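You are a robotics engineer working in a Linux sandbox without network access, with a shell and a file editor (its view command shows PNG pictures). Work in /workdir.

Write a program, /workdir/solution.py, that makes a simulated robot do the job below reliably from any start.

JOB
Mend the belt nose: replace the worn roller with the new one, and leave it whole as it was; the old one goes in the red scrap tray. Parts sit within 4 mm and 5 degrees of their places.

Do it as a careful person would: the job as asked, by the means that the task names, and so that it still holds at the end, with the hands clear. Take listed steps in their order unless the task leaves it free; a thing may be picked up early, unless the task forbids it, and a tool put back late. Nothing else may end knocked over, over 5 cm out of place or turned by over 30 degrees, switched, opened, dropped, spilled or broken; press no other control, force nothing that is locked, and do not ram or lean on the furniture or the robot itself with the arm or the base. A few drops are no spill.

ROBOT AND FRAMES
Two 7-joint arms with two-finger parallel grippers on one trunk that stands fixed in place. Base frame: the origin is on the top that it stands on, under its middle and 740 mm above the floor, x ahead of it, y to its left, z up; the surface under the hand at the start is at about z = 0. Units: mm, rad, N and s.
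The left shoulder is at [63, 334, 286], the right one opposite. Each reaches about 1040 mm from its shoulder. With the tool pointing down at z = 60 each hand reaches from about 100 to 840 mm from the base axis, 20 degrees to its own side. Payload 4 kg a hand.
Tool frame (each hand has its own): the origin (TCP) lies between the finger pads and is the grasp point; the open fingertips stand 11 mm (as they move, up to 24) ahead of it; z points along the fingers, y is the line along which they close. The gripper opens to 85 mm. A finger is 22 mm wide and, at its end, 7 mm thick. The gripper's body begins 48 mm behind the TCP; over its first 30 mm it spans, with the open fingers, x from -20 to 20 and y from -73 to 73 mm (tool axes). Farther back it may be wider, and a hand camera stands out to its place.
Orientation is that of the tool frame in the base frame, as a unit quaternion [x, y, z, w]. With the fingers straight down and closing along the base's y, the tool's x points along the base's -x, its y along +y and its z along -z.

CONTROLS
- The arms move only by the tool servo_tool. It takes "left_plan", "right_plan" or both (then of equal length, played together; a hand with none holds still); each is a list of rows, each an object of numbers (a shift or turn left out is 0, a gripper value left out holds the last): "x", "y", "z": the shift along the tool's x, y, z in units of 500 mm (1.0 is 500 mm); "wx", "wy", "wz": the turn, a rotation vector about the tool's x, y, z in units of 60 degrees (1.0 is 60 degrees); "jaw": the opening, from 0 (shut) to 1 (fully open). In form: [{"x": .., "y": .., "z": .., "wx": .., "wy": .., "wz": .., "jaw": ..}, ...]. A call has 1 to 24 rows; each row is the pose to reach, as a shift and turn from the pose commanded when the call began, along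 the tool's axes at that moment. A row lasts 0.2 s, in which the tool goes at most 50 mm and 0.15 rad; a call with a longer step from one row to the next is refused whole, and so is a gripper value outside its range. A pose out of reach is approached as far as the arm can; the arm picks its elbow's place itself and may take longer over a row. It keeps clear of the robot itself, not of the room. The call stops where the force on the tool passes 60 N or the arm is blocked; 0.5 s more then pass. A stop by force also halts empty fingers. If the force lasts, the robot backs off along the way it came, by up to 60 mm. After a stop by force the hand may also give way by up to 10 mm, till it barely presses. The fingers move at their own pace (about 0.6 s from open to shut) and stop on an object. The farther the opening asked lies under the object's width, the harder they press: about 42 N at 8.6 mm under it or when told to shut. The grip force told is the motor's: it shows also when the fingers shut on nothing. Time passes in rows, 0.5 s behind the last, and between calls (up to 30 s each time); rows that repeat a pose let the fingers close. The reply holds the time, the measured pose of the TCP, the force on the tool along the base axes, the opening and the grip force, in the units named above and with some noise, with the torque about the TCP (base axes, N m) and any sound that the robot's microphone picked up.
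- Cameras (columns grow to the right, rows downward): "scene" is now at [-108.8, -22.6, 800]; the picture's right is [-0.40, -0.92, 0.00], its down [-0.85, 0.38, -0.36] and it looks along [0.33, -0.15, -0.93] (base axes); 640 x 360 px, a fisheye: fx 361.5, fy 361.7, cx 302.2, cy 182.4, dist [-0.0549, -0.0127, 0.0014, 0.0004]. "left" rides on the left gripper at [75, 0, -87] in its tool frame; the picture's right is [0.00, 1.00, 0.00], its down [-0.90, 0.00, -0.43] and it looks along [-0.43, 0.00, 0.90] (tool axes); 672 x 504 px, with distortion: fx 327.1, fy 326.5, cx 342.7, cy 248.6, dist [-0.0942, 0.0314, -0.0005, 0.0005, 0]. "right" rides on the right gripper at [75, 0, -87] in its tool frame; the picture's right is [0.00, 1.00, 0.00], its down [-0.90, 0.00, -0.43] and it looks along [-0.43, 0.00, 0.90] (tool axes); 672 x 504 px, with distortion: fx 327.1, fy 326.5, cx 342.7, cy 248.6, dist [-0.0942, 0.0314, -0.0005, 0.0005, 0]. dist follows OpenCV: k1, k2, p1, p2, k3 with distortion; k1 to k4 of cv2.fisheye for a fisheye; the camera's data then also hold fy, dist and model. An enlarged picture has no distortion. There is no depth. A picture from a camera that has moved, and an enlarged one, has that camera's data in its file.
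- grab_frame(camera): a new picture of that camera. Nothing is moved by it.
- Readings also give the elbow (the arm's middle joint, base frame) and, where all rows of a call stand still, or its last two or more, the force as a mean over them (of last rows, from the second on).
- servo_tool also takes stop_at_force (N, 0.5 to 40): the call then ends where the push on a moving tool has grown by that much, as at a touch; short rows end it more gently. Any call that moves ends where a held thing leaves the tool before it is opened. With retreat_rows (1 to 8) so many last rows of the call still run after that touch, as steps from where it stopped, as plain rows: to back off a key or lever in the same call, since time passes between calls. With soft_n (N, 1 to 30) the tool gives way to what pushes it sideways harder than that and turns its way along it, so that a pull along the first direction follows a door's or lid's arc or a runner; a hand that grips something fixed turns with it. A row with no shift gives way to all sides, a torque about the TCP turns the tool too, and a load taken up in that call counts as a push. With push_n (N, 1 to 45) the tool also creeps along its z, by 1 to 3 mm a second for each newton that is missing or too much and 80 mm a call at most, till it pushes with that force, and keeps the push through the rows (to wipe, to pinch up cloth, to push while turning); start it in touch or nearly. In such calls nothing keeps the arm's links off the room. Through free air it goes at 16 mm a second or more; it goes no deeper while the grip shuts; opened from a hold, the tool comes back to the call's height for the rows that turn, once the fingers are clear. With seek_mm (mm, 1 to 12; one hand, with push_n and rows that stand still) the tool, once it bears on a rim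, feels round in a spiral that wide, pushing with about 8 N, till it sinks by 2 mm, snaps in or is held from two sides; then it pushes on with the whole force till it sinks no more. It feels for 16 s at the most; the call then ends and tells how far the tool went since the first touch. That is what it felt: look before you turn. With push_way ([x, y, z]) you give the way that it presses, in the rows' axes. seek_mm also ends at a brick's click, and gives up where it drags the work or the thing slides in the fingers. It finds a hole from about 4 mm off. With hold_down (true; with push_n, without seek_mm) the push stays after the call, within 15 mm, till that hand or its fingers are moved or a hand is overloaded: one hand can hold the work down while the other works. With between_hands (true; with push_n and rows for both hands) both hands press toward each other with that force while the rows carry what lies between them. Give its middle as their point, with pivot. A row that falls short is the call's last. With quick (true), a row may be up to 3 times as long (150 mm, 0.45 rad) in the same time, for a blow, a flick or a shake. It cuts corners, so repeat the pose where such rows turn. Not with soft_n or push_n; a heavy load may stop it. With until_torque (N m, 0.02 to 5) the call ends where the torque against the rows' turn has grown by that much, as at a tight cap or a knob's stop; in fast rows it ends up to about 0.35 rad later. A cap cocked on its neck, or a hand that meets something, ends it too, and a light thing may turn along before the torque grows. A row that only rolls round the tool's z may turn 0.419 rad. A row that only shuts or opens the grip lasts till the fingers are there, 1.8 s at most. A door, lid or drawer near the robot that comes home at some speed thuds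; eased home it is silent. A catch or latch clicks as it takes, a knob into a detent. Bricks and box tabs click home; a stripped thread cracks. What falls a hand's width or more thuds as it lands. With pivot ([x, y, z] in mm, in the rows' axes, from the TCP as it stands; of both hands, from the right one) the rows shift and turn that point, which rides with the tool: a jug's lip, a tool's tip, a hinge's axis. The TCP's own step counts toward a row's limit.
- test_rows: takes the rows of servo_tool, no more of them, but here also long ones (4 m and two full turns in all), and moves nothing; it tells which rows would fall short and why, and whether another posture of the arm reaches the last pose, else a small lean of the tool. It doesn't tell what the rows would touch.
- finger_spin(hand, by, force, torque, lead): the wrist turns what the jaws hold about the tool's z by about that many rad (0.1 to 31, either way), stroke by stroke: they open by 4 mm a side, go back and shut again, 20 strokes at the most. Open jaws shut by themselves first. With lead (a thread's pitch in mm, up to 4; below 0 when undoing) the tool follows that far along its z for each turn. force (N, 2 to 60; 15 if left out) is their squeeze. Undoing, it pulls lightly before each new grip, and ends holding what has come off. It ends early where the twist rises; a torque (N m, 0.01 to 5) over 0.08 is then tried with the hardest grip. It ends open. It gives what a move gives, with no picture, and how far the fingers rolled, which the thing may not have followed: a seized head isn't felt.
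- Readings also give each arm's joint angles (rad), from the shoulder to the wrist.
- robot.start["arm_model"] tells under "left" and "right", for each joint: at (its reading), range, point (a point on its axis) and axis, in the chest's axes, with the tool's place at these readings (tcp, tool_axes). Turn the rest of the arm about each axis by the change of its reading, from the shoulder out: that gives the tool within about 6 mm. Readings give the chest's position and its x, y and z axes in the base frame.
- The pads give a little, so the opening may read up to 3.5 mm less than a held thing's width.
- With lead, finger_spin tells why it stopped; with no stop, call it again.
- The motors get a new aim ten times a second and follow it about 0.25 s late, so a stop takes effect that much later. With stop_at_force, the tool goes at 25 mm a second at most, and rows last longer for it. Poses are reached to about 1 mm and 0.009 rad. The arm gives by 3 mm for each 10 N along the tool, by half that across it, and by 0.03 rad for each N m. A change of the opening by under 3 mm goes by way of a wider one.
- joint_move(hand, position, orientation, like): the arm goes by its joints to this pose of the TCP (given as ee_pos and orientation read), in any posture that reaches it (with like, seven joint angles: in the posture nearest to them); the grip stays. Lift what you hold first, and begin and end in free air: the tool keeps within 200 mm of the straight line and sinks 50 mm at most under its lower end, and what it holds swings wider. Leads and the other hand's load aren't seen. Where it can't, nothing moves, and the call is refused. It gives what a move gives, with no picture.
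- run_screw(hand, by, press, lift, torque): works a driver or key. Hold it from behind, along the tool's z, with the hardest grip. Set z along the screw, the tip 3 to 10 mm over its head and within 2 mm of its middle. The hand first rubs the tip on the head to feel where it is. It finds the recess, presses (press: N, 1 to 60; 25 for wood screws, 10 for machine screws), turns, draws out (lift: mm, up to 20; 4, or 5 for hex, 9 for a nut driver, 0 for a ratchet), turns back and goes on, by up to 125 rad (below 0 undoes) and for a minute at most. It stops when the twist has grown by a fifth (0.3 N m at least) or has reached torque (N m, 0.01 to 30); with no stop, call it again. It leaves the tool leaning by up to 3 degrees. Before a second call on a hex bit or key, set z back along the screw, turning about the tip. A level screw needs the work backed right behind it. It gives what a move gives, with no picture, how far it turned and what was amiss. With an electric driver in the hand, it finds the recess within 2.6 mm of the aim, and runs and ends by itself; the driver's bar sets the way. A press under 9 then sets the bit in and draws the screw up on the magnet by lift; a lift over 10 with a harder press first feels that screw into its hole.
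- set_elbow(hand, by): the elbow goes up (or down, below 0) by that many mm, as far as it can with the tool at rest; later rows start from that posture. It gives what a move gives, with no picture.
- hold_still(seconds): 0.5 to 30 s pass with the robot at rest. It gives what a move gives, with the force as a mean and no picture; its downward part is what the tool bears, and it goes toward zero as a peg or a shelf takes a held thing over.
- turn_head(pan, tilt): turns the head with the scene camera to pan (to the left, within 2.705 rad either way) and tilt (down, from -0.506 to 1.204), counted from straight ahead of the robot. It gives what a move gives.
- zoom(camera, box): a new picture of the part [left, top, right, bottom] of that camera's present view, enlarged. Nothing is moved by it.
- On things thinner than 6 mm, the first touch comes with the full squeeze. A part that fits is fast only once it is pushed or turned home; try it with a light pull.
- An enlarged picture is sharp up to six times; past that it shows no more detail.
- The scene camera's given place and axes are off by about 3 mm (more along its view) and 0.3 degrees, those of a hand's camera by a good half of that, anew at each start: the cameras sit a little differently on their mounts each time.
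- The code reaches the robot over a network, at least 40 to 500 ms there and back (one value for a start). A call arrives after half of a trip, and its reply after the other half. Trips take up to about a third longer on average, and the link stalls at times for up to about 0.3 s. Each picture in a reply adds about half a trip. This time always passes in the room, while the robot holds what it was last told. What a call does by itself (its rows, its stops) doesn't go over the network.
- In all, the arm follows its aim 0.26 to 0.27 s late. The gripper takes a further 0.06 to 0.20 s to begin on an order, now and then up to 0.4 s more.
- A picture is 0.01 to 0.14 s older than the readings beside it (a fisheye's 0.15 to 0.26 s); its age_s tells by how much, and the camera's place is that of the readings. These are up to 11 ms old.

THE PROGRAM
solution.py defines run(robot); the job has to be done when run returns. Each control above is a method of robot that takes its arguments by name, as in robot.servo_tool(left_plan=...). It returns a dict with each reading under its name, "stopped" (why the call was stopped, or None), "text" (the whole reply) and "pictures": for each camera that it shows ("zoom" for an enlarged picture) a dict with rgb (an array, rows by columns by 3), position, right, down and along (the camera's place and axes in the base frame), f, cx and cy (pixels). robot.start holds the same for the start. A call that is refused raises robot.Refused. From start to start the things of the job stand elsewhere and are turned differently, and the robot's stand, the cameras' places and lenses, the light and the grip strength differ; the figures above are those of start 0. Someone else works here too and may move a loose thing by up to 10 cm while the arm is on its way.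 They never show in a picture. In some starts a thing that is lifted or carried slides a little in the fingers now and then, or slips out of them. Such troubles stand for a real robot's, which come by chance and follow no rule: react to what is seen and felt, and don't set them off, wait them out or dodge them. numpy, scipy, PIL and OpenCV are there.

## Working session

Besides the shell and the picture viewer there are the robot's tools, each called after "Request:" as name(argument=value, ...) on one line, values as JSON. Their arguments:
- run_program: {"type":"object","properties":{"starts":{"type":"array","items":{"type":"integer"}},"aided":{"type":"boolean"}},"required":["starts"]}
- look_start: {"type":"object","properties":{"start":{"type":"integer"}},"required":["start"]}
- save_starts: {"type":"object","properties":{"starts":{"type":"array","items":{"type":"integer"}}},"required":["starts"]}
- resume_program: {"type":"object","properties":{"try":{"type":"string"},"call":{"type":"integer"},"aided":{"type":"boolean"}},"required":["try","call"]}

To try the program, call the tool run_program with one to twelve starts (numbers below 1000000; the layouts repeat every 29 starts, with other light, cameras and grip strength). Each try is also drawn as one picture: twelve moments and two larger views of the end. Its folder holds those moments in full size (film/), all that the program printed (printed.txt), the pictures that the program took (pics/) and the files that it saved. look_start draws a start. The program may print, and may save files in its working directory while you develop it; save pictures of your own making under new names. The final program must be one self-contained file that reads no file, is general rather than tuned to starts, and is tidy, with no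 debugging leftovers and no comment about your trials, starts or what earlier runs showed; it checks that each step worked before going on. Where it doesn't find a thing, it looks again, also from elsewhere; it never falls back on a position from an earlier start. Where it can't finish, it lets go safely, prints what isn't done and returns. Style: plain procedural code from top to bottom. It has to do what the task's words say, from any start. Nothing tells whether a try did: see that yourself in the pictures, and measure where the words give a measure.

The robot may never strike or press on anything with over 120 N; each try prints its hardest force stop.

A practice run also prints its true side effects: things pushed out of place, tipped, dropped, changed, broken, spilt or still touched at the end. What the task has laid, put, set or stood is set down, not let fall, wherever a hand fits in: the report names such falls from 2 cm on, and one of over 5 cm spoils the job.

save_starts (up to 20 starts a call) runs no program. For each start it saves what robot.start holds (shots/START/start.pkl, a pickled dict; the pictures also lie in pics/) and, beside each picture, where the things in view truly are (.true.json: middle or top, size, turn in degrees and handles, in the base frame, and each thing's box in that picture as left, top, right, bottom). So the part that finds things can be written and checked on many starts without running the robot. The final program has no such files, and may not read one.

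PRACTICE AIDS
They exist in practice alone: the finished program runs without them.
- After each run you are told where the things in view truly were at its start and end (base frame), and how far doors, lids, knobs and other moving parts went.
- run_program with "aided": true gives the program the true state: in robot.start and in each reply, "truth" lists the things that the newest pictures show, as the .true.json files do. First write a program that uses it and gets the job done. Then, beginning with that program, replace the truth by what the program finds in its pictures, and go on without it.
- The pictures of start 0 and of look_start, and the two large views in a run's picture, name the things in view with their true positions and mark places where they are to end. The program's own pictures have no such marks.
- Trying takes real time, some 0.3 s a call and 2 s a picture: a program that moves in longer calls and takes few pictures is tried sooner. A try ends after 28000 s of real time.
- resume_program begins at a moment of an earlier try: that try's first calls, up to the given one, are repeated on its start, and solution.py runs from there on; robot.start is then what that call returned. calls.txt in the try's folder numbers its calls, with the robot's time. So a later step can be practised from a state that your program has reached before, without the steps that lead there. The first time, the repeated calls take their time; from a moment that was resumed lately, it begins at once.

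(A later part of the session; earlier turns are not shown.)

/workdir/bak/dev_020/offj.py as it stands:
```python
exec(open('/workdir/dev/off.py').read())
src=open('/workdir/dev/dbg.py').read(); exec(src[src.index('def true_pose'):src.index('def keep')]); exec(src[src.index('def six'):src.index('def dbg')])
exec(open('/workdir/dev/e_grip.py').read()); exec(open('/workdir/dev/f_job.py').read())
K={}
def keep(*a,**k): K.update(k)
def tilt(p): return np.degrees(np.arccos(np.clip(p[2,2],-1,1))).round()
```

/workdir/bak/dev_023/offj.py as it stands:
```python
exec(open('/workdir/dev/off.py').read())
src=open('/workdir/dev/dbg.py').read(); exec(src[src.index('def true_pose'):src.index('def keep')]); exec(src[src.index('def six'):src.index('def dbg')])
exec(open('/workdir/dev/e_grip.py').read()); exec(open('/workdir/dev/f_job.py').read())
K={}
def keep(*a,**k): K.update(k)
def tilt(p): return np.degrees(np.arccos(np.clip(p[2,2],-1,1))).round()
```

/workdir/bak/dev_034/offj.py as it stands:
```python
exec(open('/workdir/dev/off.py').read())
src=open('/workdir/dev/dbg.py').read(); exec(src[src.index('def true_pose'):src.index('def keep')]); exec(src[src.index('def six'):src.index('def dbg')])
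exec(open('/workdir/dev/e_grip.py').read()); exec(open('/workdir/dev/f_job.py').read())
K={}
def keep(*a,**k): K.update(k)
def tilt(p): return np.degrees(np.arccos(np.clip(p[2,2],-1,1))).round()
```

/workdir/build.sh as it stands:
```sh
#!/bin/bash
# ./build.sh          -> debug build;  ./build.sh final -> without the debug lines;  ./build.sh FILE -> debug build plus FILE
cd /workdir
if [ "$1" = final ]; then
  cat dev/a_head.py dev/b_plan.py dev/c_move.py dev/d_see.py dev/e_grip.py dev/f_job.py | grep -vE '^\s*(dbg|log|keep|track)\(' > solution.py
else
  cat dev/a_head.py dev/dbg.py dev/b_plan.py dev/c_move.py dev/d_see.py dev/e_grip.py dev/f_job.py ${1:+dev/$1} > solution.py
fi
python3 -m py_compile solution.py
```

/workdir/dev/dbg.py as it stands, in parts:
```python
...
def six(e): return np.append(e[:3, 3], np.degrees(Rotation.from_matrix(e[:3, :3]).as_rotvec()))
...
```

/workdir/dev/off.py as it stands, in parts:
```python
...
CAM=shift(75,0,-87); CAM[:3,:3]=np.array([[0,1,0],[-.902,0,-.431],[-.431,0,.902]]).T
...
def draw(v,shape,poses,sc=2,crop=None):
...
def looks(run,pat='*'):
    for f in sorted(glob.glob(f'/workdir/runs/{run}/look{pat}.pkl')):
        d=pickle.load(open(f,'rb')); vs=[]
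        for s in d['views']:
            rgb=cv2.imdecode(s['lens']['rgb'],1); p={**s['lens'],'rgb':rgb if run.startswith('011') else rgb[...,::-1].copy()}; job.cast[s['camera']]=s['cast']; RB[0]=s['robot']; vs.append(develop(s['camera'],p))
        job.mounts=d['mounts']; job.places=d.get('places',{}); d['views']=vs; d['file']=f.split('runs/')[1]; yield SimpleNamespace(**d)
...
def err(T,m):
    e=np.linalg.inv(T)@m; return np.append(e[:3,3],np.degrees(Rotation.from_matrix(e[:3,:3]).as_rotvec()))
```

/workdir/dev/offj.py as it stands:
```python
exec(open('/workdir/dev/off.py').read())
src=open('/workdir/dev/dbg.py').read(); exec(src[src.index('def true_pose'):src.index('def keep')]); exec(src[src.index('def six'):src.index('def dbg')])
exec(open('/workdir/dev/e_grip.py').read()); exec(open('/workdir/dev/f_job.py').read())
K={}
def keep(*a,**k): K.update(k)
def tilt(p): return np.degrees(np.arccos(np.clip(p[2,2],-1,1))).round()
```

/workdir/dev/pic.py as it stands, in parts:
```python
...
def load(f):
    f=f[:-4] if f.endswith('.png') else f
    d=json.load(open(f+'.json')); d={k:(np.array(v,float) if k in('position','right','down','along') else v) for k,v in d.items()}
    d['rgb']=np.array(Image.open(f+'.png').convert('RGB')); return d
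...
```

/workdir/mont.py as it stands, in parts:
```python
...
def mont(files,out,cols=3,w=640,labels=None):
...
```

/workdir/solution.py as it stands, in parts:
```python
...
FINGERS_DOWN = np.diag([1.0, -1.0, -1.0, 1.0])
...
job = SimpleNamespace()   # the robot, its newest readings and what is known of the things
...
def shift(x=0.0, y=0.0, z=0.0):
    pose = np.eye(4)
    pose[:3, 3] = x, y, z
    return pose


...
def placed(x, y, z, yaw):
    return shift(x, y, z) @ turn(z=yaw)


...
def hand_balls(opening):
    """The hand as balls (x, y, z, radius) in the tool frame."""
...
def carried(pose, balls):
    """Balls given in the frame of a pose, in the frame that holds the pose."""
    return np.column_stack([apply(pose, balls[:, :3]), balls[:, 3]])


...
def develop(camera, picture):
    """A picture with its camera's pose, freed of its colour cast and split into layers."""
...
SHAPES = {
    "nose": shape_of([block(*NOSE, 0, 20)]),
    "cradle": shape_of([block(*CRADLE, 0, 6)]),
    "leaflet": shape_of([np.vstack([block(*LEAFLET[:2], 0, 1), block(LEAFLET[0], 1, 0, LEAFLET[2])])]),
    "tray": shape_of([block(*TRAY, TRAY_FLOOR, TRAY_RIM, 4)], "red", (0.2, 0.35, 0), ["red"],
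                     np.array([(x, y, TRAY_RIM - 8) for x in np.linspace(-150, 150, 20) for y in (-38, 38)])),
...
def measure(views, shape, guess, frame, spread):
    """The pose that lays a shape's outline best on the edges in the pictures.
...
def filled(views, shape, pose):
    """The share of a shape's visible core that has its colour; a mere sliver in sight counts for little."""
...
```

Request:
run_program(starts=[426,430,431,432,433,434,460,489,446,455,484,452], aided=false)

```text
start 426: the program ran to its end; ended at 340 s after 151 calls; force stops 0; side effects: none; picture: runs/035_start426/film.png
truly, at the start (base frame, mm): new roller middle [18.0, -110.0, 30.0], turned 45.0 degrees; keeper clip middle [94.0, -214.0, 71.0], turned -45.0 degrees; keeper clip middle [281.0, -401.0, 71.0], turned -45.0 degrees; worn roller middle [187.0, -308.0, 40.0], turned -45.0 degrees; red scrap tray top [393.0, -491.0, 4.0], turned -45.0 degrees; leaflet middle [520.0, -149.0, 133.0], turned -49.0 degrees; scrap tray middle [393.0, -491.0, 15.0], turned -45.0 degrees
truly, at the end (base frame, mm): new roller middle [187.0, -307.0, 40.0], turned -45.0 degrees; keeper clip middle [94.0, -214.0, 71.0], turned -45.0 degrees; keeper clip middle [281.0, -401.0, 71.0], turned -45.0 degrees; worn roller middle [394.0, -490.0, 22.0], turned -135.0 degrees; red scrap tray top [393.0, -491.0, 4.0], turned -45.0 degrees; leaflet middle [520.0, -149.0, 133.0], turned -49.0 degrees; scrap tray middle [393.0, -491.0, 15.0], turned -45.0 degrees
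The belt nose is mended and the worn roller is in the scrap tray.

start 430: the program ran to its end; ended at 407 s after 192 calls; force stops 0; side effects: none; picture: runs/035_start430/film.png
truly, at the start (base frame, mm): new roller middle [26.0, -196.0, 18.0], turned -135.0 degrees; keeper clip middle [94.0, -214.0, 71.0], turned -45.0 degrees; keeper clip middle [281.0, -401.0, 71.0], turned -45.0 degrees; worn roller middle [187.0, -308.0, 40.0], turned -45.0 degrees; red scrap tray top [393.0, -491.0, 4.0], turned -45.0 degrees; leaflet middle [478.0, -105.0, 133.0], turned -50.0 degrees; scrap tray middle [393.0, -491.0, 15.0], turned -45.0 degrees
truly, at the end (base frame, mm): new roller middle [188.0, -309.0, 40.0], turned 135.0 degrees; keeper clip middle [94.0, -214.0, 71.0], turned -45.0 degrees; keeper clip middle [281.0, -401.0, 71.0], turned -45.0 degrees; worn roller middle [392.0, -489.0, 22.0], turned -135.0 degrees; red scrap tray top [393.0, -491.0, 4.0], turned -45.0 degrees; leaflet middle [478.0, -105.0, 133.0], turned -50.0 degrees; scrap tray middle [393.0, -491.0, 15.0], turned -45.0 degrees
The belt nose is mended and the worn roller is in the scrap tray.

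start 431: the program ran to its end; ended at 285 s after 152 calls; force stops 0; side effects: none; picture: runs/035_start431/film.png
truly, at the start (base frame, mm): new roller middle [229.0, 527.0, 18.0], turned 60.0 degrees; keeper clip middle [281.0, 401.0, 71.0], turned -135.0 degrees; keeper clip middle [94.0, 214.0, 71.0], turned -135.0 degrees; worn roller middle [187.0, 308.0, 40.0], turned -135.0 degrees; red scrap tray top [66.0, 126.0, 4.0], turned -135.0 degrees; leaflet middle [420.0, 35.0, 133.0], turned -137.0 degrees; scrap tray middle [66.0, 126.0, 15.0], turned -135.0 degrees
truly, at the end (base frame, mm): new roller middle [188.0, 308.0, 40.0], turned 45.0 degrees; keeper clip middle [281.0, 401.0, 71.0], turned -135.0 degrees; keeper clip middle [94.0, 214.0, 71.0], turned -135.0 degrees; worn roller middle [67.0, 125.0, 22.0], turned 136.0 degrees; red scrap tray top [66.0, 126.0, 4.0], turned -135.0 degrees; leaflet middle [420.0, 35.0, 133.0], turned -137.0 degrees; scrap tray middle [66.0, 126.0, 15.0], turned -135.0 degrees
The belt nose is mended and the worn roller is in the scrap tray.

start 432: the program ran to its end; ended at 287 s after 150 calls; force stops 0; side effects: none; picture: runs/035_start432/film.png
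truly, at the start (base frame, mm): new roller middle [188.0, -152.0, 20.0], turned -51.0 degrees; keeper clip middle [94.0, -214.0, 71.0], turned -45.0 degrees; keeper clip middle [281.0, -401.0, 71.0], turned -45.0 degrees; worn roller middle [187.0, -308.0, 40.0], turned -45.0 degrees; red scrap tray top [393.0, -491.0, 4.0], turned -45.0 degrees; leaflet middle [458.0, -136.0, 133.0], turned -43.0 degrees; scrap tray middle [393.0, -491.0, 15.0], turned -45.0 degrees
truly, at the end (base frame, mm): new roller middle [188.0, -308.0, 40.0], turned 135.0 degrees; keeper clip middle [94.0, -214.0, 71.0], turned -45.0 degrees; keeper clip middle [281.0, -401.0, 71.0], turned -45.0 degrees; worn roller middle [394.0, -489.0, 22.0], turned -135.0 degrees; red scrap tray top [393.0, -491.0, 4.0], turned -45.0 degrees; leaflet middle [458.0, -136.0, 133.0], turned -43.0 degrees; scrap tray middle [393.0, -491.0, 15.0], turned -45.0 degrees
The belt nose is mended and the worn roller is in the scrap tray.

start 433: the program ran to its end; ended at 302 s after 149 calls; force stops 0; side effects: none; picture: runs/035_start433/film.png
truly, at the start (base frame, mm): new roller middle [18.0, -110.0, 30.0], turned 45.0 degrees; keeper clip middle [94.0, -214.0, 71.0], turned -45.0 degrees; keeper clip middle [281.0, -401.0, 71.0], turned -45.0 degrees; worn roller middle [187.0, -308.0, 40.0], turned -45.0 degrees; red scrap tray top [392.0, -491.0, 4.0], turned -45.0 degrees; leaflet middle [353.0, -59.0, 133.0], turned -44.0 degrees; scrap tray middle [392.0, -491.0, 15.0], turned -45.0 degrees
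truly, at the end (base frame, mm): new roller middle [187.0, -306.0, 40.0], turned -45.0 degrees; keeper clip middle [94.0, -214.0, 71.0], turned -45.0 degrees; keeper clip middle [281.0, -401.0, 71.0], turned -45.0 degrees; worn roller middle [393.0, -491.0, 22.0], turned -135.0 degrees; red scrap tray top [392.0, -491.0, 4.0], turned -45.0 degrees; leaflet middle [353.0, -59.0, 133.0], turned -44.0 degrees; scrap tray middle [392.0, -491.0, 15.0], turned -45.0 degrees
The belt nose is mended and the worn roller is in the scrap tray.

start 434: the program ran to its end; ended at 343 s after 149 calls; force stops 0; side effects: none; picture: runs/035_start434/film.png
truly, at the start (base frame, mm): new roller middle [18.0, -110.0, 30.0], turned 45.0 degrees; keeper clip middle [94.0, -214.0, 71.0], turned -45.0 degrees; keeper clip middle [281.0, -401.0, 71.0], turned -45.0 degrees; worn roller middle [187.0, -308.0, 40.0], turned -45.0 degrees; red scrap tray top [393.0, -491.0, 4.0], turned -45.0 degrees; leaflet middle [467.0, -156.0, 133.0], turned -42.0 degrees; scrap tray middle [393.0, -491.0, 15.0], turned -45.0 degrees
truly, at the end (base frame, mm): new roller middle [188.0, -307.0, 40.0], turned -45.0 degrees; keeper clip middle [94.0, -214.0, 71.0], turned -45.0 degrees; keeper clip middle [281.0, -401.0, 71.0], turned -45.0 degrees; worn roller middle [393.0, -491.0, 22.0], turned -134.0 degrees; red scrap tray top [393.0, -491.0, 4.0], turned -45.0 degrees; leaflet middle [467.0, -156.0, 133.0], turned -42.0 degrees; scrap tray middle [393.0, -491.0, 15.0], turned -45.0 degrees
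The belt nose is mended and the worn roller is in the scrap tray.

start 460: the program ran to its end; ended at 346 s after 156 calls; force stops 0; side effects: none; picture: runs/035_start460/film.png
truly, at the start (base frame, mm): new roller middle [229.0, 527.0, 18.0], turned 60.0 degrees; keeper clip middle [281.0, 401.0, 71.0], turned -135.0 degrees; keeper clip middle [94.0, 214.0, 71.0], turned -135.0 degrees; worn roller middle [187.0, 308.0, 40.0], turned -135.0 degrees; red scrap tray top [66.0, 126.0, 4.0], turned -135.0 degrees; leaflet middle [420.0, 35.0, 133.0], turned -137.0 degrees
truly, at the end (base frame, mm): new roller middle [188.0, 307.0, 40.0], turned 45.0 degrees; keeper clip middle [281.0, 401.0, 71.0], turned -135.0 degrees; keeper clip middle [94.0, 214.0, 71.0], turned -135.0 degrees; worn roller middle [65.0, 125.0, 22.0], turned 135.0 degrees; red scrap tray top [66.0, 126.0, 4.0], turned -135.0 degrees; leaflet middle [420.0, 35.0, 133.0], turned -137.0 degrees
The belt nose is mended and the worn roller is in the scrap tray.

start 489: the program ran to its end; ended at 311 s after 156 calls; force stops 0; side effects: none; picture: runs/035_start489/film.png
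truly, at the start (base frame, mm): new roller middle [229.0, 527.0, 18.0], turned 60.0 degrees; keeper clip middle [281.0, 401.0, 71.0], turned -135.0 degrees; keeper clip middle [94.0, 214.0, 71.0], turned -135.0 degrees; worn roller middle [187.0, 308.0, 40.0], turned -135.0 degrees; red scrap tray top [66.0, 126.0, 4.0], turned -135.0 degrees; leaflet middle [420.0, 35.0, 133.0], turned -137.0 degrees; scrap tray middle [66.0, 126.0, 15.0], turned -135.0 degrees
truly, at the end (base frame, mm): new roller middle [188.0, 308.0, 40.0], turned 45.0 degrees; keeper clip middle [281.0, 401.0, 71.0], turned -135.0 degrees; keeper clip middle [94.0, 214.0, 71.0], turned -135.0 degrees; worn roller middle [65.0, 127.0, 22.0], turned 135.0 degrees; red scrap tray top [66.0, 126.0, 4.0], turned -135.0 degrees; leaflet middle [420.0, 35.0, 133.0], turned -137.0 degrees; scrap tray middle [66.0, 126.0, 15.0], turned -135.0 degrees
The belt nose is mended and the worn roller is in the scrap tray.

start 446: the program ran to its end; ended at 318 s after 144 calls; force stops 0; side effects: none; picture: runs/035_start446/film.png
truly, at the start (base frame, mm): new roller middle [385.0, 477.0, 30.0], turned -45.0 degrees; keeper clip middle [281.0, 401.0, 71.0], turned -135.0 degrees; keeper clip middle [94.0, 214.0, 71.0], turned -135.0 degrees; worn roller middle [187.0, 308.0, 40.0], turned -135.0 degrees; red scrap tray top [253.0, 225.0, 4.0], turned 133.0 degrees; leaflet middle [492.0, 141.0, 133.0], turned -123.0 degrees; scrap tray middle [253.0, 225.0, 15.0], turned 133.0 degrees
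truly, at the end (base frame, mm): new roller middle [187.0, 307.0, 40.0], turned -135.0 degrees; keeper clip middle [281.0, 401.0, 71.0], turned -135.0 degrees; keeper clip middle [94.0, 214.0, 71.0], turned -135.0 degrees; worn roller middle [253.0, 225.0, 22.0], turned -136.0 degrees; red scrap tray top [253.0, 225.0, 4.0], turned 133.0 degrees; leaflet middle [492.0, 141.0, 133.0], turned -123.0 degrees; scrap tray middle [253.0, 225.0, 15.0], turned 133.0 degrees
The belt nose is mended and the worn roller is in the scrap tray.

start 455: the program ran to its end; ended at 378 s after 151 calls; force stops 0; side effects: none; picture: runs/035_start455/film.png
truly, at the start (base frame, mm): new roller middle [18.0, -110.0, 30.0], turned 45.0 degrees; keeper clip middle [94.0, -214.0, 71.0], turned -45.0 degrees; keeper clip middle [281.0, -401.0, 71.0], turned -45.0 degrees; worn roller middle [187.0, -308.0, 40.0], turned -45.0 degrees; red scrap tray top [393.0, -491.0, 4.0], turned -45.0 degrees; leaflet middle [520.0, -149.0, 133.0], turned -49.0 degrees; scrap tray middle [393.0, -491.0, 15.0], turned -45.0 degrees
truly, at the end (base frame, mm): new roller middle [187.0, -308.0, 40.0], turned -45.0 degrees; keeper clip middle [94.0, -214.0, 71.0], turned -45.0 degrees; keeper clip middle [281.0, -401.0, 71.0], turned -45.0 degrees; worn roller middle [394.0, -491.0, 22.0], turned -135.0 degrees; red scrap tray top [393.0, -491.0, 4.0], turned -45.0 degrees; leaflet middle [520.0, -149.0, 133.0], turned -49.0 degrees; scrap tray middle [393.0, -491.0, 15.0], turned -45.0 degrees
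The belt nose is mended and the worn roller is in the scrap tray.

start 484: the program ran to its end; ended at 448 s after 240 calls; force stops 0; side effects: none; picture: runs/035_start484/film.png
truly, at the start (base frame, mm): new roller middle [18.0, -110.0, 30.0], turned 45.0 degrees; keeper clip middle [94.0, -214.0, 71.0], turned -45.0 degrees; keeper clip middle [281.0, -401.0, 71.0], turned -45.0 degrees; worn roller middle [187.0, -308.0, 40.0], turned -45.0 degrees; red scrap tray top [393.0, -491.0, 4.0], turned -45.0 degrees; leaflet middle [520.0, -149.0, 133.0], turned -49.0 degrees; scrap tray middle [393.0, -491.0, 15.0], turned -45.0 degrees
truly, at the end (base frame, mm): new roller middle [188.0, -308.0, 40.0], turned -45.0 degrees; keeper clip middle [94.0, -214.0, 71.0], turned -45.0 degrees; keeper clip middle [281.0, -401.0, 71.0], turned -45.0 degrees; worn roller middle [395.0, -489.0, 22.0], turned -135.0 degrees; red scrap tray top [393.0, -491.0, 4.0], turned -45.0 degrees; leaflet middle [520.0, -149.0, 133.0], turned -49.0 degrees; scrap tray middle [393.0, -491.0, 15.0], turned -45.0 degrees
The belt nose is mended and the worn roller is in the scrap tray.

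start 452: the program ran to its end; ended at 296 s after 151 calls; force stops 0; side effects: none; picture: runs/035_start452/film.png
truly, at the start (base frame, mm): new roller middle [18.0, -110.0, 30.0], turned 45.0 degrees; keeper clip middle [94.0, -214.0, 71.0], turned -45.0 degrees; keeper clip middle [281.0, -401.0, 71.0], turned -45.0 degrees; worn roller middle [187.0, -308.0, 40.0], turned -45.0 degrees; red scrap tray top [393.0, -491.0, 4.0], turned -45.0 degrees; leaflet middle [503.0, -158.0, 133.0], turned -49.0 degrees; scrap tray middle [393.0, -491.0, 15.0], turned -45.0 degrees
truly, at the end (base frame, mm): new roller middle [187.0, -307.0, 40.0], turned -45.0 degrees; keeper clip middle [94.0, -214.0, 71.0], turned -45.0 degrees; keeper clip middle [281.0, -401.0, 71.0], turned -45.0 degrees; worn roller middle [394.0, -491.0, 22.0], turned -135.0 degrees; red scrap tray top [393.0, -491.0, 4.0], turned -45.0 degrees; leaflet middle [503.0, -158.0, 133.0], turned -49.0 degrees; scrap tray middle [393.0, -491.0, 15.0], turned -45.0 degrees
The belt nose is mended and the worn roller is in the scrap tray.
```

```bash
cd /workdir && cp solution.py bak/final_035.py; for s in 484 430 434 460 489; do echo == $s; awk '{printf "%s:%s ", $1, substr($4,1,2)}' runs/035_start$s/calls.txt | sed 's/:se/s/g;s/:zo/z/g;s/:gr/g/g;s/:te/t/g;s/:ho/H/g' | cut -c1-1400; echo; done
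```

```text
== 484
1:tu 2g 3z 4z 5z 6g 7z 8g 9t 10s 11s 12z 13t 14s 15z 16t 17s 18z 19t 20s 21z 22t 23s 24s 25z 26z 27s 28s 29s 30s 31t 32s 33z 34z 35s 36s 37H 38s 39s 40z 41z 42t 43s 44z 45z 46s 47s 48s 49s 50t 51s 52z 53z 54s 55H 56s 57s 58t 59s 60g 61g 62z 63z 64t 65s 66z 67z 68t 69s 70s 71s 72s 73s 74H 75s 76s 77t 78s 79s 80g 81g 82z 83z 84t 85s 86z 87z 88s 89s 90s 91s 92t 93s 94s 95z 96z 97s 98s 99H 100s 101s 102z 103z 104t 105s 106z 107g 108s 109s 110s 111s 112t 113s 114s 115z 116g 117z 118g 119s 120s 121H 122s 123s 124z 125g 126z 127g 128t 129t 130t 131t 132s 133s 134z 135g 136s 137s 138s 139s 140t 141s 142s 143z 144g 145s 146s 147H 148s 149s 150z 151g 152t 153s 154z 155z 156t 157s 158g 159g 160z 161z 162t 163s 164z 165z 166s 167s 168s 169s 170t 171s 172s 173z 174z 175s 176s 177H 178s 179s 180z 181z 182t 183s 184z 185z 186s 187s 188s 189s 190H 191s 192s 193t 194s 195g 196g 197z 198z 199t 200s 201z 202z 203s 204s 205s 206s 207t 208s 209s 210z 211z 212s 213s 214H 215s 216s 217z 218z 219t 220s 221z 222z 223s 224s 225s 226s 227t 228s 229z 230z 231s 232s 233H 234s 235s 236z 237z 238t 239s 240s 

== 430
1:tu 2g 3z 4z 5z 6g 7z 8g 9t 10s 11s 12z 13t 14s 15z 16t 17s 18z 19t 20s 21z 22t 23s 24s 25z 26z 27s 28s 29s 30s 31t 32s 33z 34z 35s 36s 37H 38s 39s 40z 41z 42t 43s 44z 45z 46s 47s 48s 49s 50t 51s 52z 53z 54s 55s 56H 57s 58s 59z 60z 61t 62s 63z 64g 65s 66s 67s 68s 69t 70s 71s 72z 73g 74z 75g 76s 77s 78H 79s 80s 81z 82g 83z 84g 85t 86s 87s 88z 89g 90t 91s 92s 93s 94s 95s 96t 97s 98s 99z 100g 101s 102s 103H 104z 105g 106s 107s 108H 109z 110g 111s 112H 113s 114H 115s 116z 117g 118t 119s 120z 121g 122s 123s 124H 125s 126s 127z 128g 129t 130s 131s 132z 133g 134t 135s 136s 137s 138s 139s 140s 141t 142s 143z 144g 145s 146s 147H 148s 149s 150z 151g 152t 153s 154z 155z 156s 157s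 158s 159s 160t 161s 162z 163z 164s 165s 166H 167s 168s 169z 170z 171t 172s 173z 174z 175s 176s 177s 178s 179t 180s 181z 182z 183s 184s 185H 186s 187s 188z 189z 190t 191s 192s 

== 434
1:tu 2g 3z 4z 5z 6g 7z 8g 9t 10s 11s 12z 13t 14s 15z 16t 17s 18z 19t 20s 21z 22t 23s 24s 25z 26z 27s 28s 29s 30s 31t 32s 33z 34z 35s 36s 37H 38s 39s 40z 41z 42t 43s 44z 45z 46s 47s 48s 49s 50t 51s 52z 53z 54s 55s 56H 57s 58s 59z 60z 61t 62s 63z 64g 65s 66s 67s 68s 69t 70s 71s 72z 73g 74z 75g 76s 77s 78H 79s 80s 81z 82g 83z 84g 85t 86t 87t 88t 89s 90s 91z 92g 93s 94s 95s 96s 97t 98s 99s 100z 101g 102s 103s 104H 105s 106s 107z 108g 109t 110s 111z 112z 113s 114s 115s 116s 117t 118s 119z 120z 121s 122s 123H 124s 125s 126z 127z 128t 129s 130z 131z 132s 133s 134s 135s 136t 137s 138z 139z 140s 141s 142H 143s 144s 145z 146z 147t 148s 149s 

== 460
1:tu 2g 3z 4z 5z 6g 7z 8g 9z 10g 11z 12g 13t 14s 15g 16g 17z 18g 19t 20s 21s 22z 23t 24s 25s 26z 27t 28s 29z 30t 31s 32z 33t 34s 35z 36z 37s 38s 39s 40s 41t 42s 43z 44z 45s 46s 47H 48s 49s 50z 51z 52t 53s 54z 55z 56s 57s 58s 59s 60t 61s 62z 63z 64s 65s 66H 67s 68s 69z 70z 71t 72s 73z 74g 75s 76s 77s 78s 79t 80s 81s 82z 83g 84z 85g 86s 87s 88H 89s 90s 91z 92g 93z 94g 95t 96s 97z 98g 99t 100s 101s 102s 103s 104s 105t 106s 107z 108g 109s 110s 111H 112s 113s 114z 115g 116t 117s 118z 119z 120s 121s 122s 123s 124t 125s 126z 127z 128s 129s 130H 131s 132s 133z 134z 135t 136s 137z 138z 139s 140s 141s 142s 143t 144s 145z 146z 147s 148s 149H 150s 151s 152z 153z 154t 155s 156s 

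== 489
1:tu 2g 3z 4z 5z 6g 7z 8g 9t 10s 11s 12z 13t 14s 15s 16z 17t 18s 19z 20t 21s 22z 23t 24s 25z 26z 27s 28s 29s 30s 31t 32s 33z 34z 35s 36s 37H 38s 39s 40z 41z 42t 43s 44z 45z 46s 47s 48s 49s 50t 51s 52z 53z 54s 55s 56H 57s 58s 59z 60z 61t 62s 63z 64g 65s 66s 67s 68s 69t 70s 71s 72z 73g 74z 75g 76s 77s 78H 79s 80s 81z 82g 83z 84g 85t 86s 87z 88g 89t 90s 91s 92s 93s 94s 95t 96s 97z 98g 99s 100s 101H 102s 103s 104z 105g 106t 107s 108z 109z 110t 111s 112g 113g 114z 115z 116t 117s 118z 119z 120s 121s 122s 123s 124t 125s 126z 127z 128s 129s 130H 131s 132s 133z 134z 135t 136s 137z 138z 139s 140s 141s 142s 143t 144s 145z 146z 147s 148s 149H 150s 151s 152z 153z 154t 155s 156s 
```

```bash
cd /workdir && cat > dev/sheet.py <<'E'
import sys,glob; sys.path.insert(0,'/workdir'); sys.path.insert(0,'/workdir/dev')
from PIL import Image, ImageDraw
run=glob.glob(f'/workdir/runs/{sys.argv[1]}*')[0]; a,b=int(sys.argv[2]),int(sys.argv[3]); W=int(sys.argv[4]) if len(sys.argv)>4 else 150
fs=[f for f in sorted(glob.glob(run+'/pics/*.png')) if a<=int(f.split('/')[-1][:3])<=b]
n=1500//W; H=W*3//4; im=Image.new('RGB',(n*W,-(-len(fs)//n)*H))
for k,f in enumerate(fs):
    p=Image.open(f).convert('RGB'); p.thumbnail((W,H)); ImageDraw.Draw(p).text((2,2),f.split('/')[-1][:5],fill=(0,255,0)); im.paste(p,(k%n*W,k//n*H))
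im.save(sys.argv[5] if len(sys.argv)>5 else '/tmp/m1.png'); print(len(fs))
E
python3 dev/sheet.py 035_start484 25 999 150
```

```text
73
```

View /tmp/m1.png

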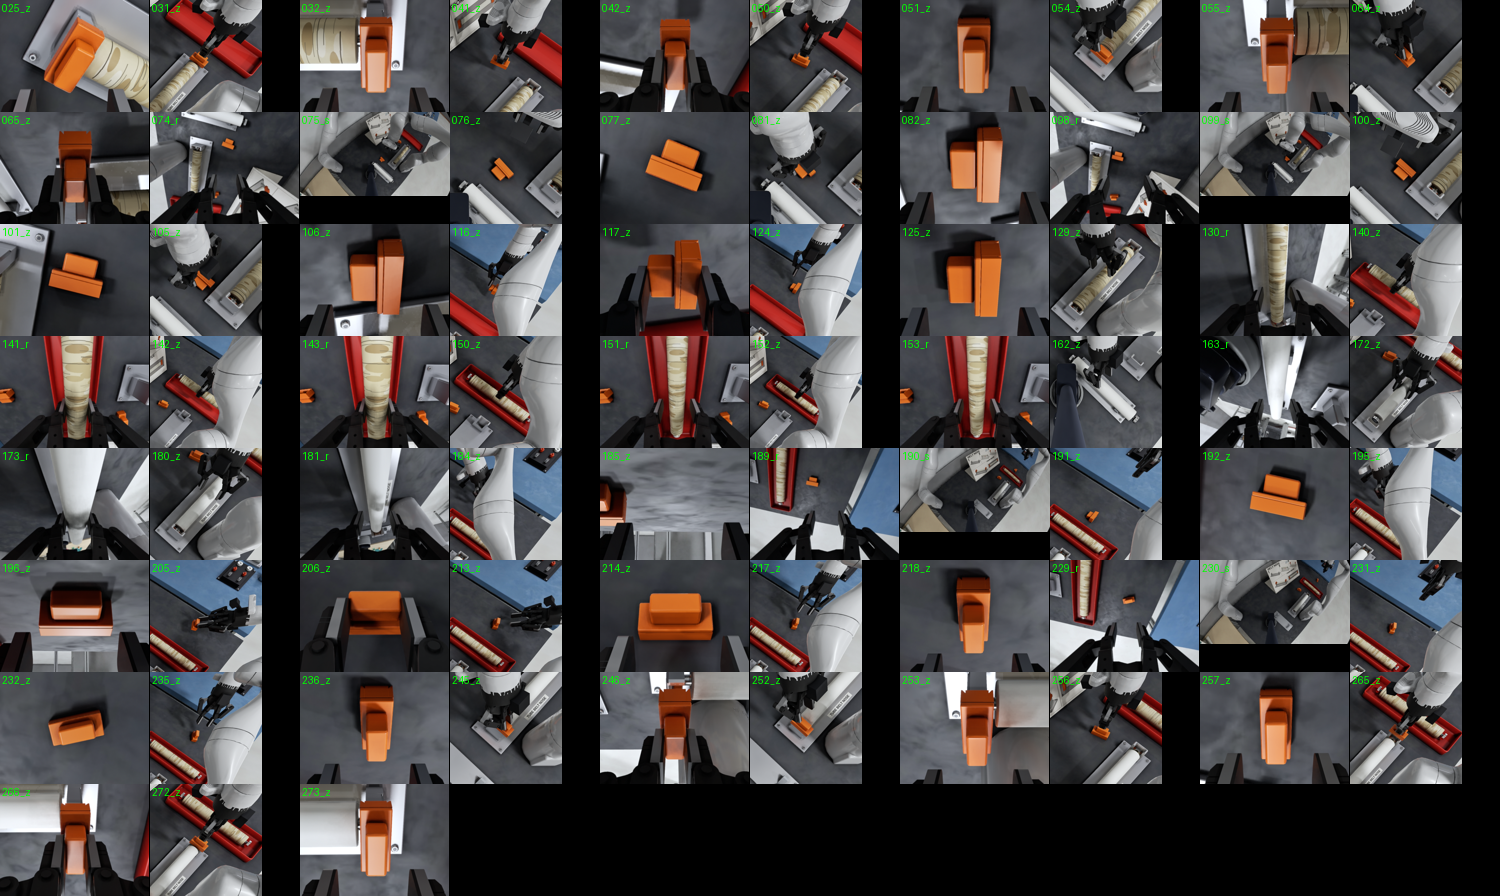

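```bash
cd /workdir && python3 dev/sheet.py 035_start430 100 185 300 /tmp/m1.png; python3 dev/sheet.py 035_start489 125 150 250 /tmp/m2.png
```

```text
24
10
```

View /tmp/m1.png

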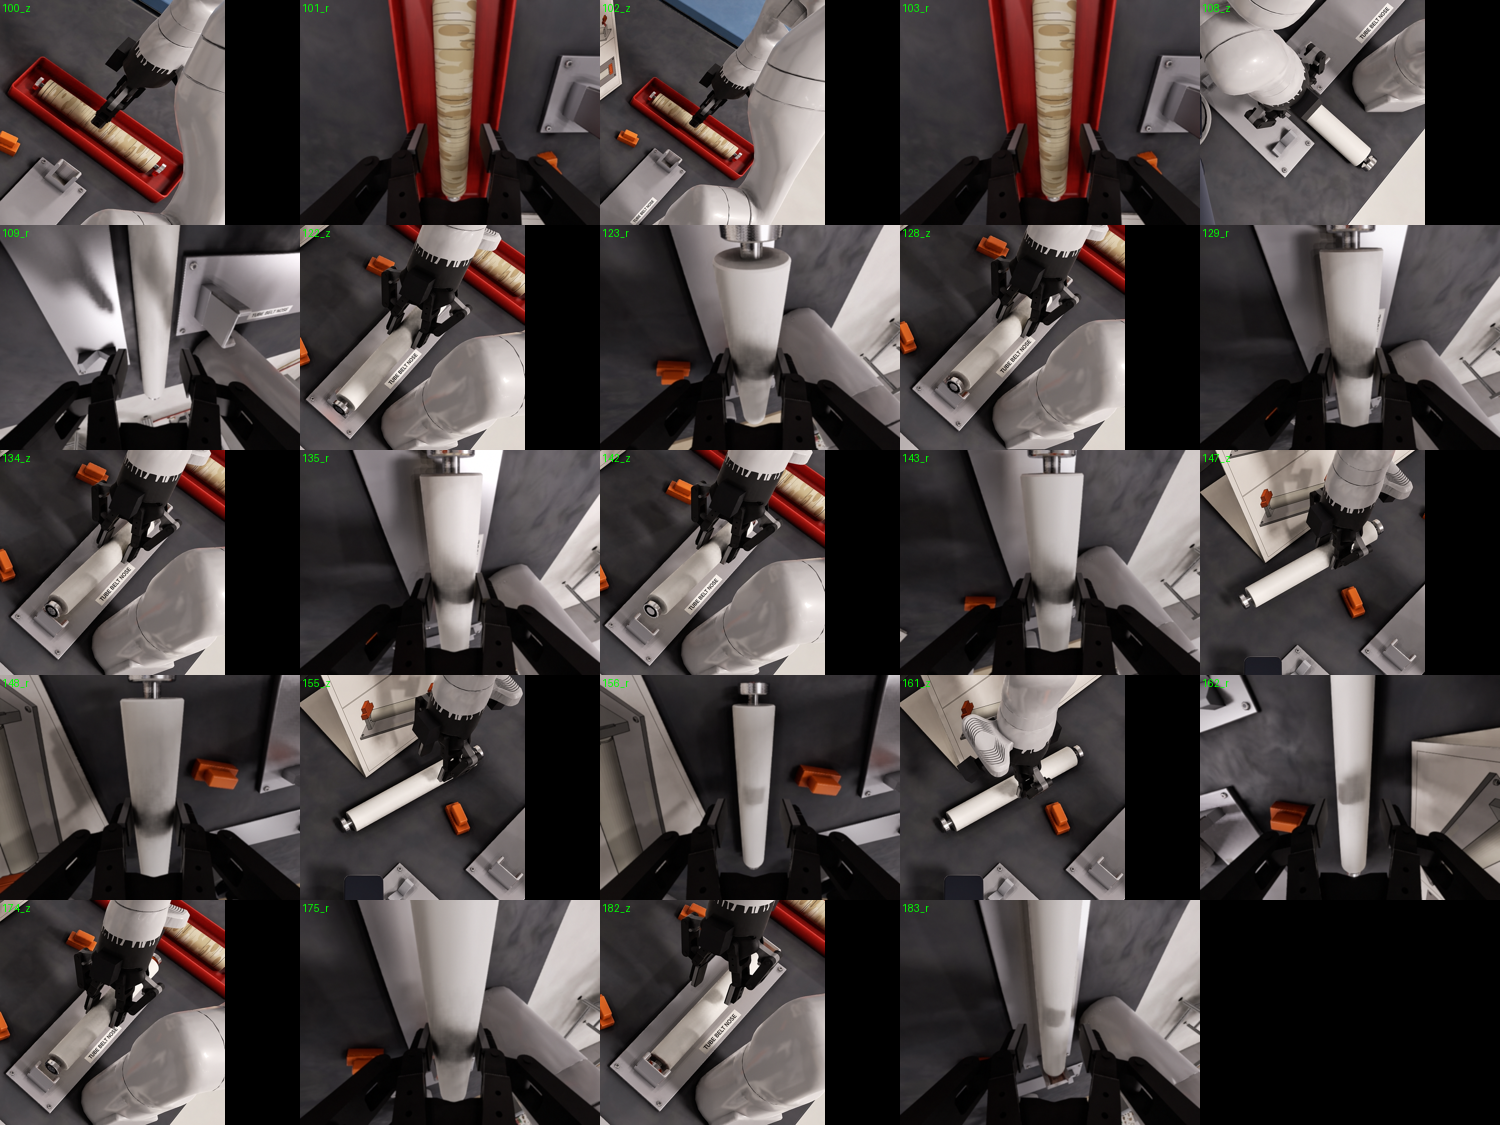

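View /tmp/m2.png

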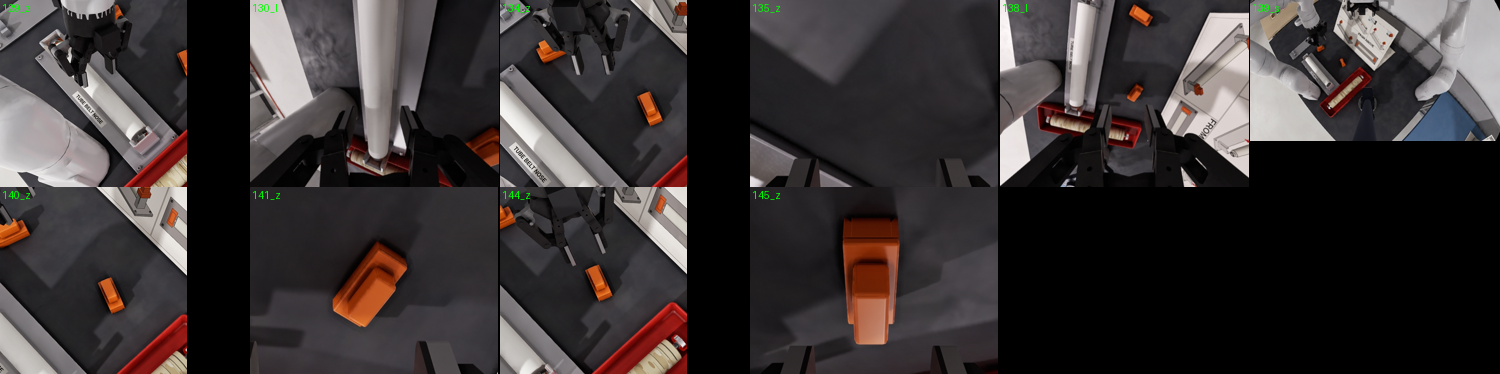

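```bash
cd /workdir && ./build.sh && cat lg.sh
```

```text
#!/bin/bash
sed -e "s/'stop_at_force'/sf/" -e 's/  */ /g' -e 's/\[ /[/g' -e 's/\. / /g' -e 's/\.\]/]/g' runs/$1*/log.txt | sed -n "${2:-1},${3:-9999}p" | cut -c1-${4:-200}
```

Request:
run_program(starts=[430], aided=true)

```text
start 430: the program ran to its end; ended at 260 s after 148 calls; force stops 0; side effects: none; picture: runs/036_start430/film.png
truly, at the start (base frame, mm): new roller middle [26.0, -196.0, 18.0], turned -135.0 degrees; keeper clip middle [94.0, -214.0, 71.0], turned -45.0 degrees; keeper clip middle [281.0, -401.0, 71.0], turned -45.0 degrees; worn roller middle [187.0, -308.0, 40.0], turned -45.0 degrees; red scrap tray top [393.0, -491.0, 4.0], turned -45.0 degrees; leaflet middle [478.0, -105.0, 133.0], turned -50.0 degrees; scrap tray middle [393.0, -491.0, 15.0], turned -45.0 degrees
truly, at the end (base frame, mm): new roller middle [187.0, -308.0, 40.0], turned 135.0 degrees; keeper clip middle [94.0, -214.0, 71.0], turned -45.0 degrees; keeper clip middle [281.0, -401.0, 71.0], turned -45.0 degrees; worn roller middle [392.0, -490.0, 22.0], turned -135.0 degrees; red scrap tray top [393.0, -491.0, 4.0], turned -45.0 degrees; leaflet middle [478.0, -105.0, 133.0], turned -50.0 degrees; scrap tray middle [393.0, -491.0, 15.0], turned -45.0 degrees
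The belt nose is mended and the worn roller is in the scrap tray.
```

```bash
cd /workdir && ./build.sh final && cmp solution.py bak/final_035.py && grep -n "new roller" runs/036_start430/log.txt | cut -c1-200 | sed 's/  */ /g' && cat > dev/t430.py <<'E'
exec(open('/workdir/dev/offj.py').read())
run='/workdir/runs/035_start430'
P=lambda n: load(glob.glob(f'{run}/pics/{n:03d}_*.png')[0])
develop('scene',P(2)); job.hand='right'
L=[l for l in looks('036_start430','*new_roller')]
print([ (l.file[-25:],l.held) for l in L]); M=L[-1].mounts
T={}
def tool(h=None): return T['t']
S=placed(187.4,-307.6,40,np.radians(-45)); ims=[]
for a,b in ((122,123),(128,129),(134,135),(174,175)):
    job.mounts=M
    h=develop('right',P(b)); T['t']=h.pose@np.linalg.inv(CAM); balls=carried(T['t'],hand_balls(36))
    s=develop('scene',P(a)); h.robot=s.robot=np.vstack([balls,carried(T['t'],np.array([(0,0,-z,50.) for z in range(300,500,30)]))])
    job.held=NEW
    print('tool in seat frame',six(np.linalg.inv(S)@T['t']@np.linalg.inv(FINGERS_DOWN)))
    res=[]
    for x in range(-16,17,4):
        g=shift(z=T['t'][2,3]-7-40)@S@shift(x)
        pose,sup=measure([s,h],SHAPES[NEW],g,T['t'],(2,1,3,.3,3,.3))
        res.append((sup[:3].mean()+filled([s,h],SHAPES[NEW],pose)/4,pose,sup)); print('  ',x,err(S,pose),(sup[:3]*100).astype(int),round(res[-1][0],2))
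    best=max(res,key=lambda r:r[0])[1]
    ims+=[draw(s,SHAPES[NEW],[best],1),draw(h,SHAPES[NEW],[best],1)]
mont(ims,'/tmp/m1.png',4,440)
E
OMP_NUM_THREADS=1 python3 dev/t430.py
```

```text
17: # spot new roller
21: # 5 fit new roller + sr d [ 1.6 2.6 1.4 0. -0.3 1.6] sup [85 89 87] fill 1.0 ERR [ 4.2 -3.3 1.4 0.6] 
111: # grip new roller direct 36.0 48 at [ 6.1 0. 13.7] dir [-4. 0. -9.] lean 26.0 all [10.1 4.4 12.1 6.4 17.4] 4.42
115: # 23 fit new roller + sr d [ 0.5 0.5 -2.5 -0. 0.3 0.1] sup [86 92 86] fill 1.0 ERR [-0.6 -0.7 -1.1 0.5] 
116: # grip new roller direct 36.0 48 at [ 5.1 0. 14.1] dir [-3. 0. -9.] lean 23.0 all [10.7 5. 12.4 6.7 18.8] 5.01
126: # 24 fit new roller + held sr d [-1.4 0.9 0.1 0.1 0.4 -0.1] sup [92 92 92] fill 0.88 ERR [-0.6 0.6 -1.2 -0.3] 
132: # 25 fit new roller + sr d [ 0. 0.2 -0.6 -0. -0.2 0.1] sup [53 84 74] fill 0.95 ERR [-0.8 1.3 -0.6 0. ] 
133: # 26 fit new roller - sr d [-0. 0.2 -0.5 -0. -0.3 0.1] sup [53 85 74] fill 0.95 ERR [-0.8 1.3 -0.5 0.1] 
[('look05_fit_new_roller.pkl', None), ('look23_fit_new_roller.pkl', None), ('look24_fit_new_roller.pkl', 'new roller'), ('look25_fit_new_roller.pkl', None), ('look26_fit_new_roller.pkl', None)]
tool in seat frame [  4.3   4.2  68.9 -15.9  20.   -2.7]
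   -16 [-17.5   0.8  56.6   0.1   0.7   0.7] [56 72 63] 0.87
   -12 [-12.2   0.8  56.8   0.    1.1   0.6] [47 69 56] 0.81
   -8 [-6.6  0.9 55.9  0.1  0.2  0.7] [44 67 54] 0.78
   -4 [-6.6  0.9 55.9 -0.   0.3  0.7] [43 62 51] 0.75
   0 [-6.6  1.  56.   0.1  0.2  0.7] [44 67 54] 0.78
   4 [ 3.1  1.  56.1  0.1  0.6  0.6] [34 65 47] 0.71
   8 [ 4.1 -2.1 50.7  0.   3.7 -1.1] [39 61 49] 0.73
   12 [ 6.2  1.1 56.1 -0.   0.6  0.6] [39 68 51] 0.75
   16 [ 6.2  1.2 56.3 -0.   0.7  0.6] [39 65 50] 0.74
tool in seat frame [ 26.8   3.7  17.6 -15.6  20.7  -1.7]
   -16 [-17.3   1.1   9.   -0.1   4.8  -1. ] [47 54 57] 0.75
   -12 [-13.3   1.1   6.4   0.    0.4  -0.8] [44 57 58] 0.76
   -8 [-13.3   1.    6.4   0.    0.4  -0.8] [44 57 58] 0.75
   -4 [-2.1  1.3 14.3 -0.1  5.3 -1.1] [51 78 74] 0.91
   0 [-0.4  1.2 12.7 -0.1  4.6 -1. ] [71 83 81] 1.02
   4 [ 5.7  0.9  7.9 -0.   1.6 -0.8] [80 77 80] 1.02
   8 [ 5.5  0.8  8.  -0.1  1.6 -0.8] [82 81 83] 1.05
   12 [12.5  0.7  8.6 -0.1  2.3 -0.8] [71 79 76] 0.99
   16 [14.9  0.7  8.6 -0.   2.3 -0.8] [67 79 72] 0.96
tool in seat frame [ 29.3   4.7  19.7 -15.9  19.8  -3. ]
   -16 [-14.8   3.4  18.6  -0.1   8.3  -2.5] [49 56 56] 0.76
   -12 [-8.9  3.  14.2  0.1  8.6 -2.6] [48 74 60] 0.83
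   -8 [-8.2  3.1 16.9  0.   6.1 -2.4] [40 73 60] 0.81
   -4 [-0.3  2.9 16.1  0.   6.  -2.4] [54 82 76] 0.94
   0 [ 1.5  2.7 14.5 -0.   5.2 -2.4] [67 85 82] 1.01
   4 [-0.3  2.5 12.  -0.   7.5 -2.5] [66 69 73] 0.92
   8 [ 9.6  2.4 13.5 -0.1  5.2 -2.4] [69 84 76] 0.99
   12 [ 9.8  2.3 13.2 -0.   5.  -2.4] [69 82 74] 0.98
   16 [13.6  2.1 12.4 -0.   4.6 -2.3] [71 81 75] 0.99
tool in seat frame [ -1.    2.   60.5 -19.8  16.1  -3. ]
   -16 [-9.8 -0.4 52.6 -0.1  0.  -0.3] [68 81 74] 0.97
   -12 [-9.7 -0.4 52.5  0.  -0.  -0.3] [69 84 76] 0.99
   -8 [-9.8 -0.4 52.6 -0.   0.  -0.3] [69 83 75] 0.98
   -4 [-1.5 -0.5 52.4  0.  -0.1 -0.2] [91 91 90] 1.13
   0 [-1.5 -0.5 52.4 -0.1 -0.1 -0.2] [91 92 91] 1.14
   4 [ 6.1 -0.5 52.7  0.   0.2 -0.3] [65 86 76] 0.98
   8 [ 6.  -0.5 52.6  0.   0.1 -0.3] [69 88 79] 1.01
   12 [ 8.5 -0.5 52.5  0.  -0.  -0.3] [65 85 74] 0.97
   16 [12.4 -0.5 52.7  0.1  0.4 -0.3] [54 80 69] 0.9
```

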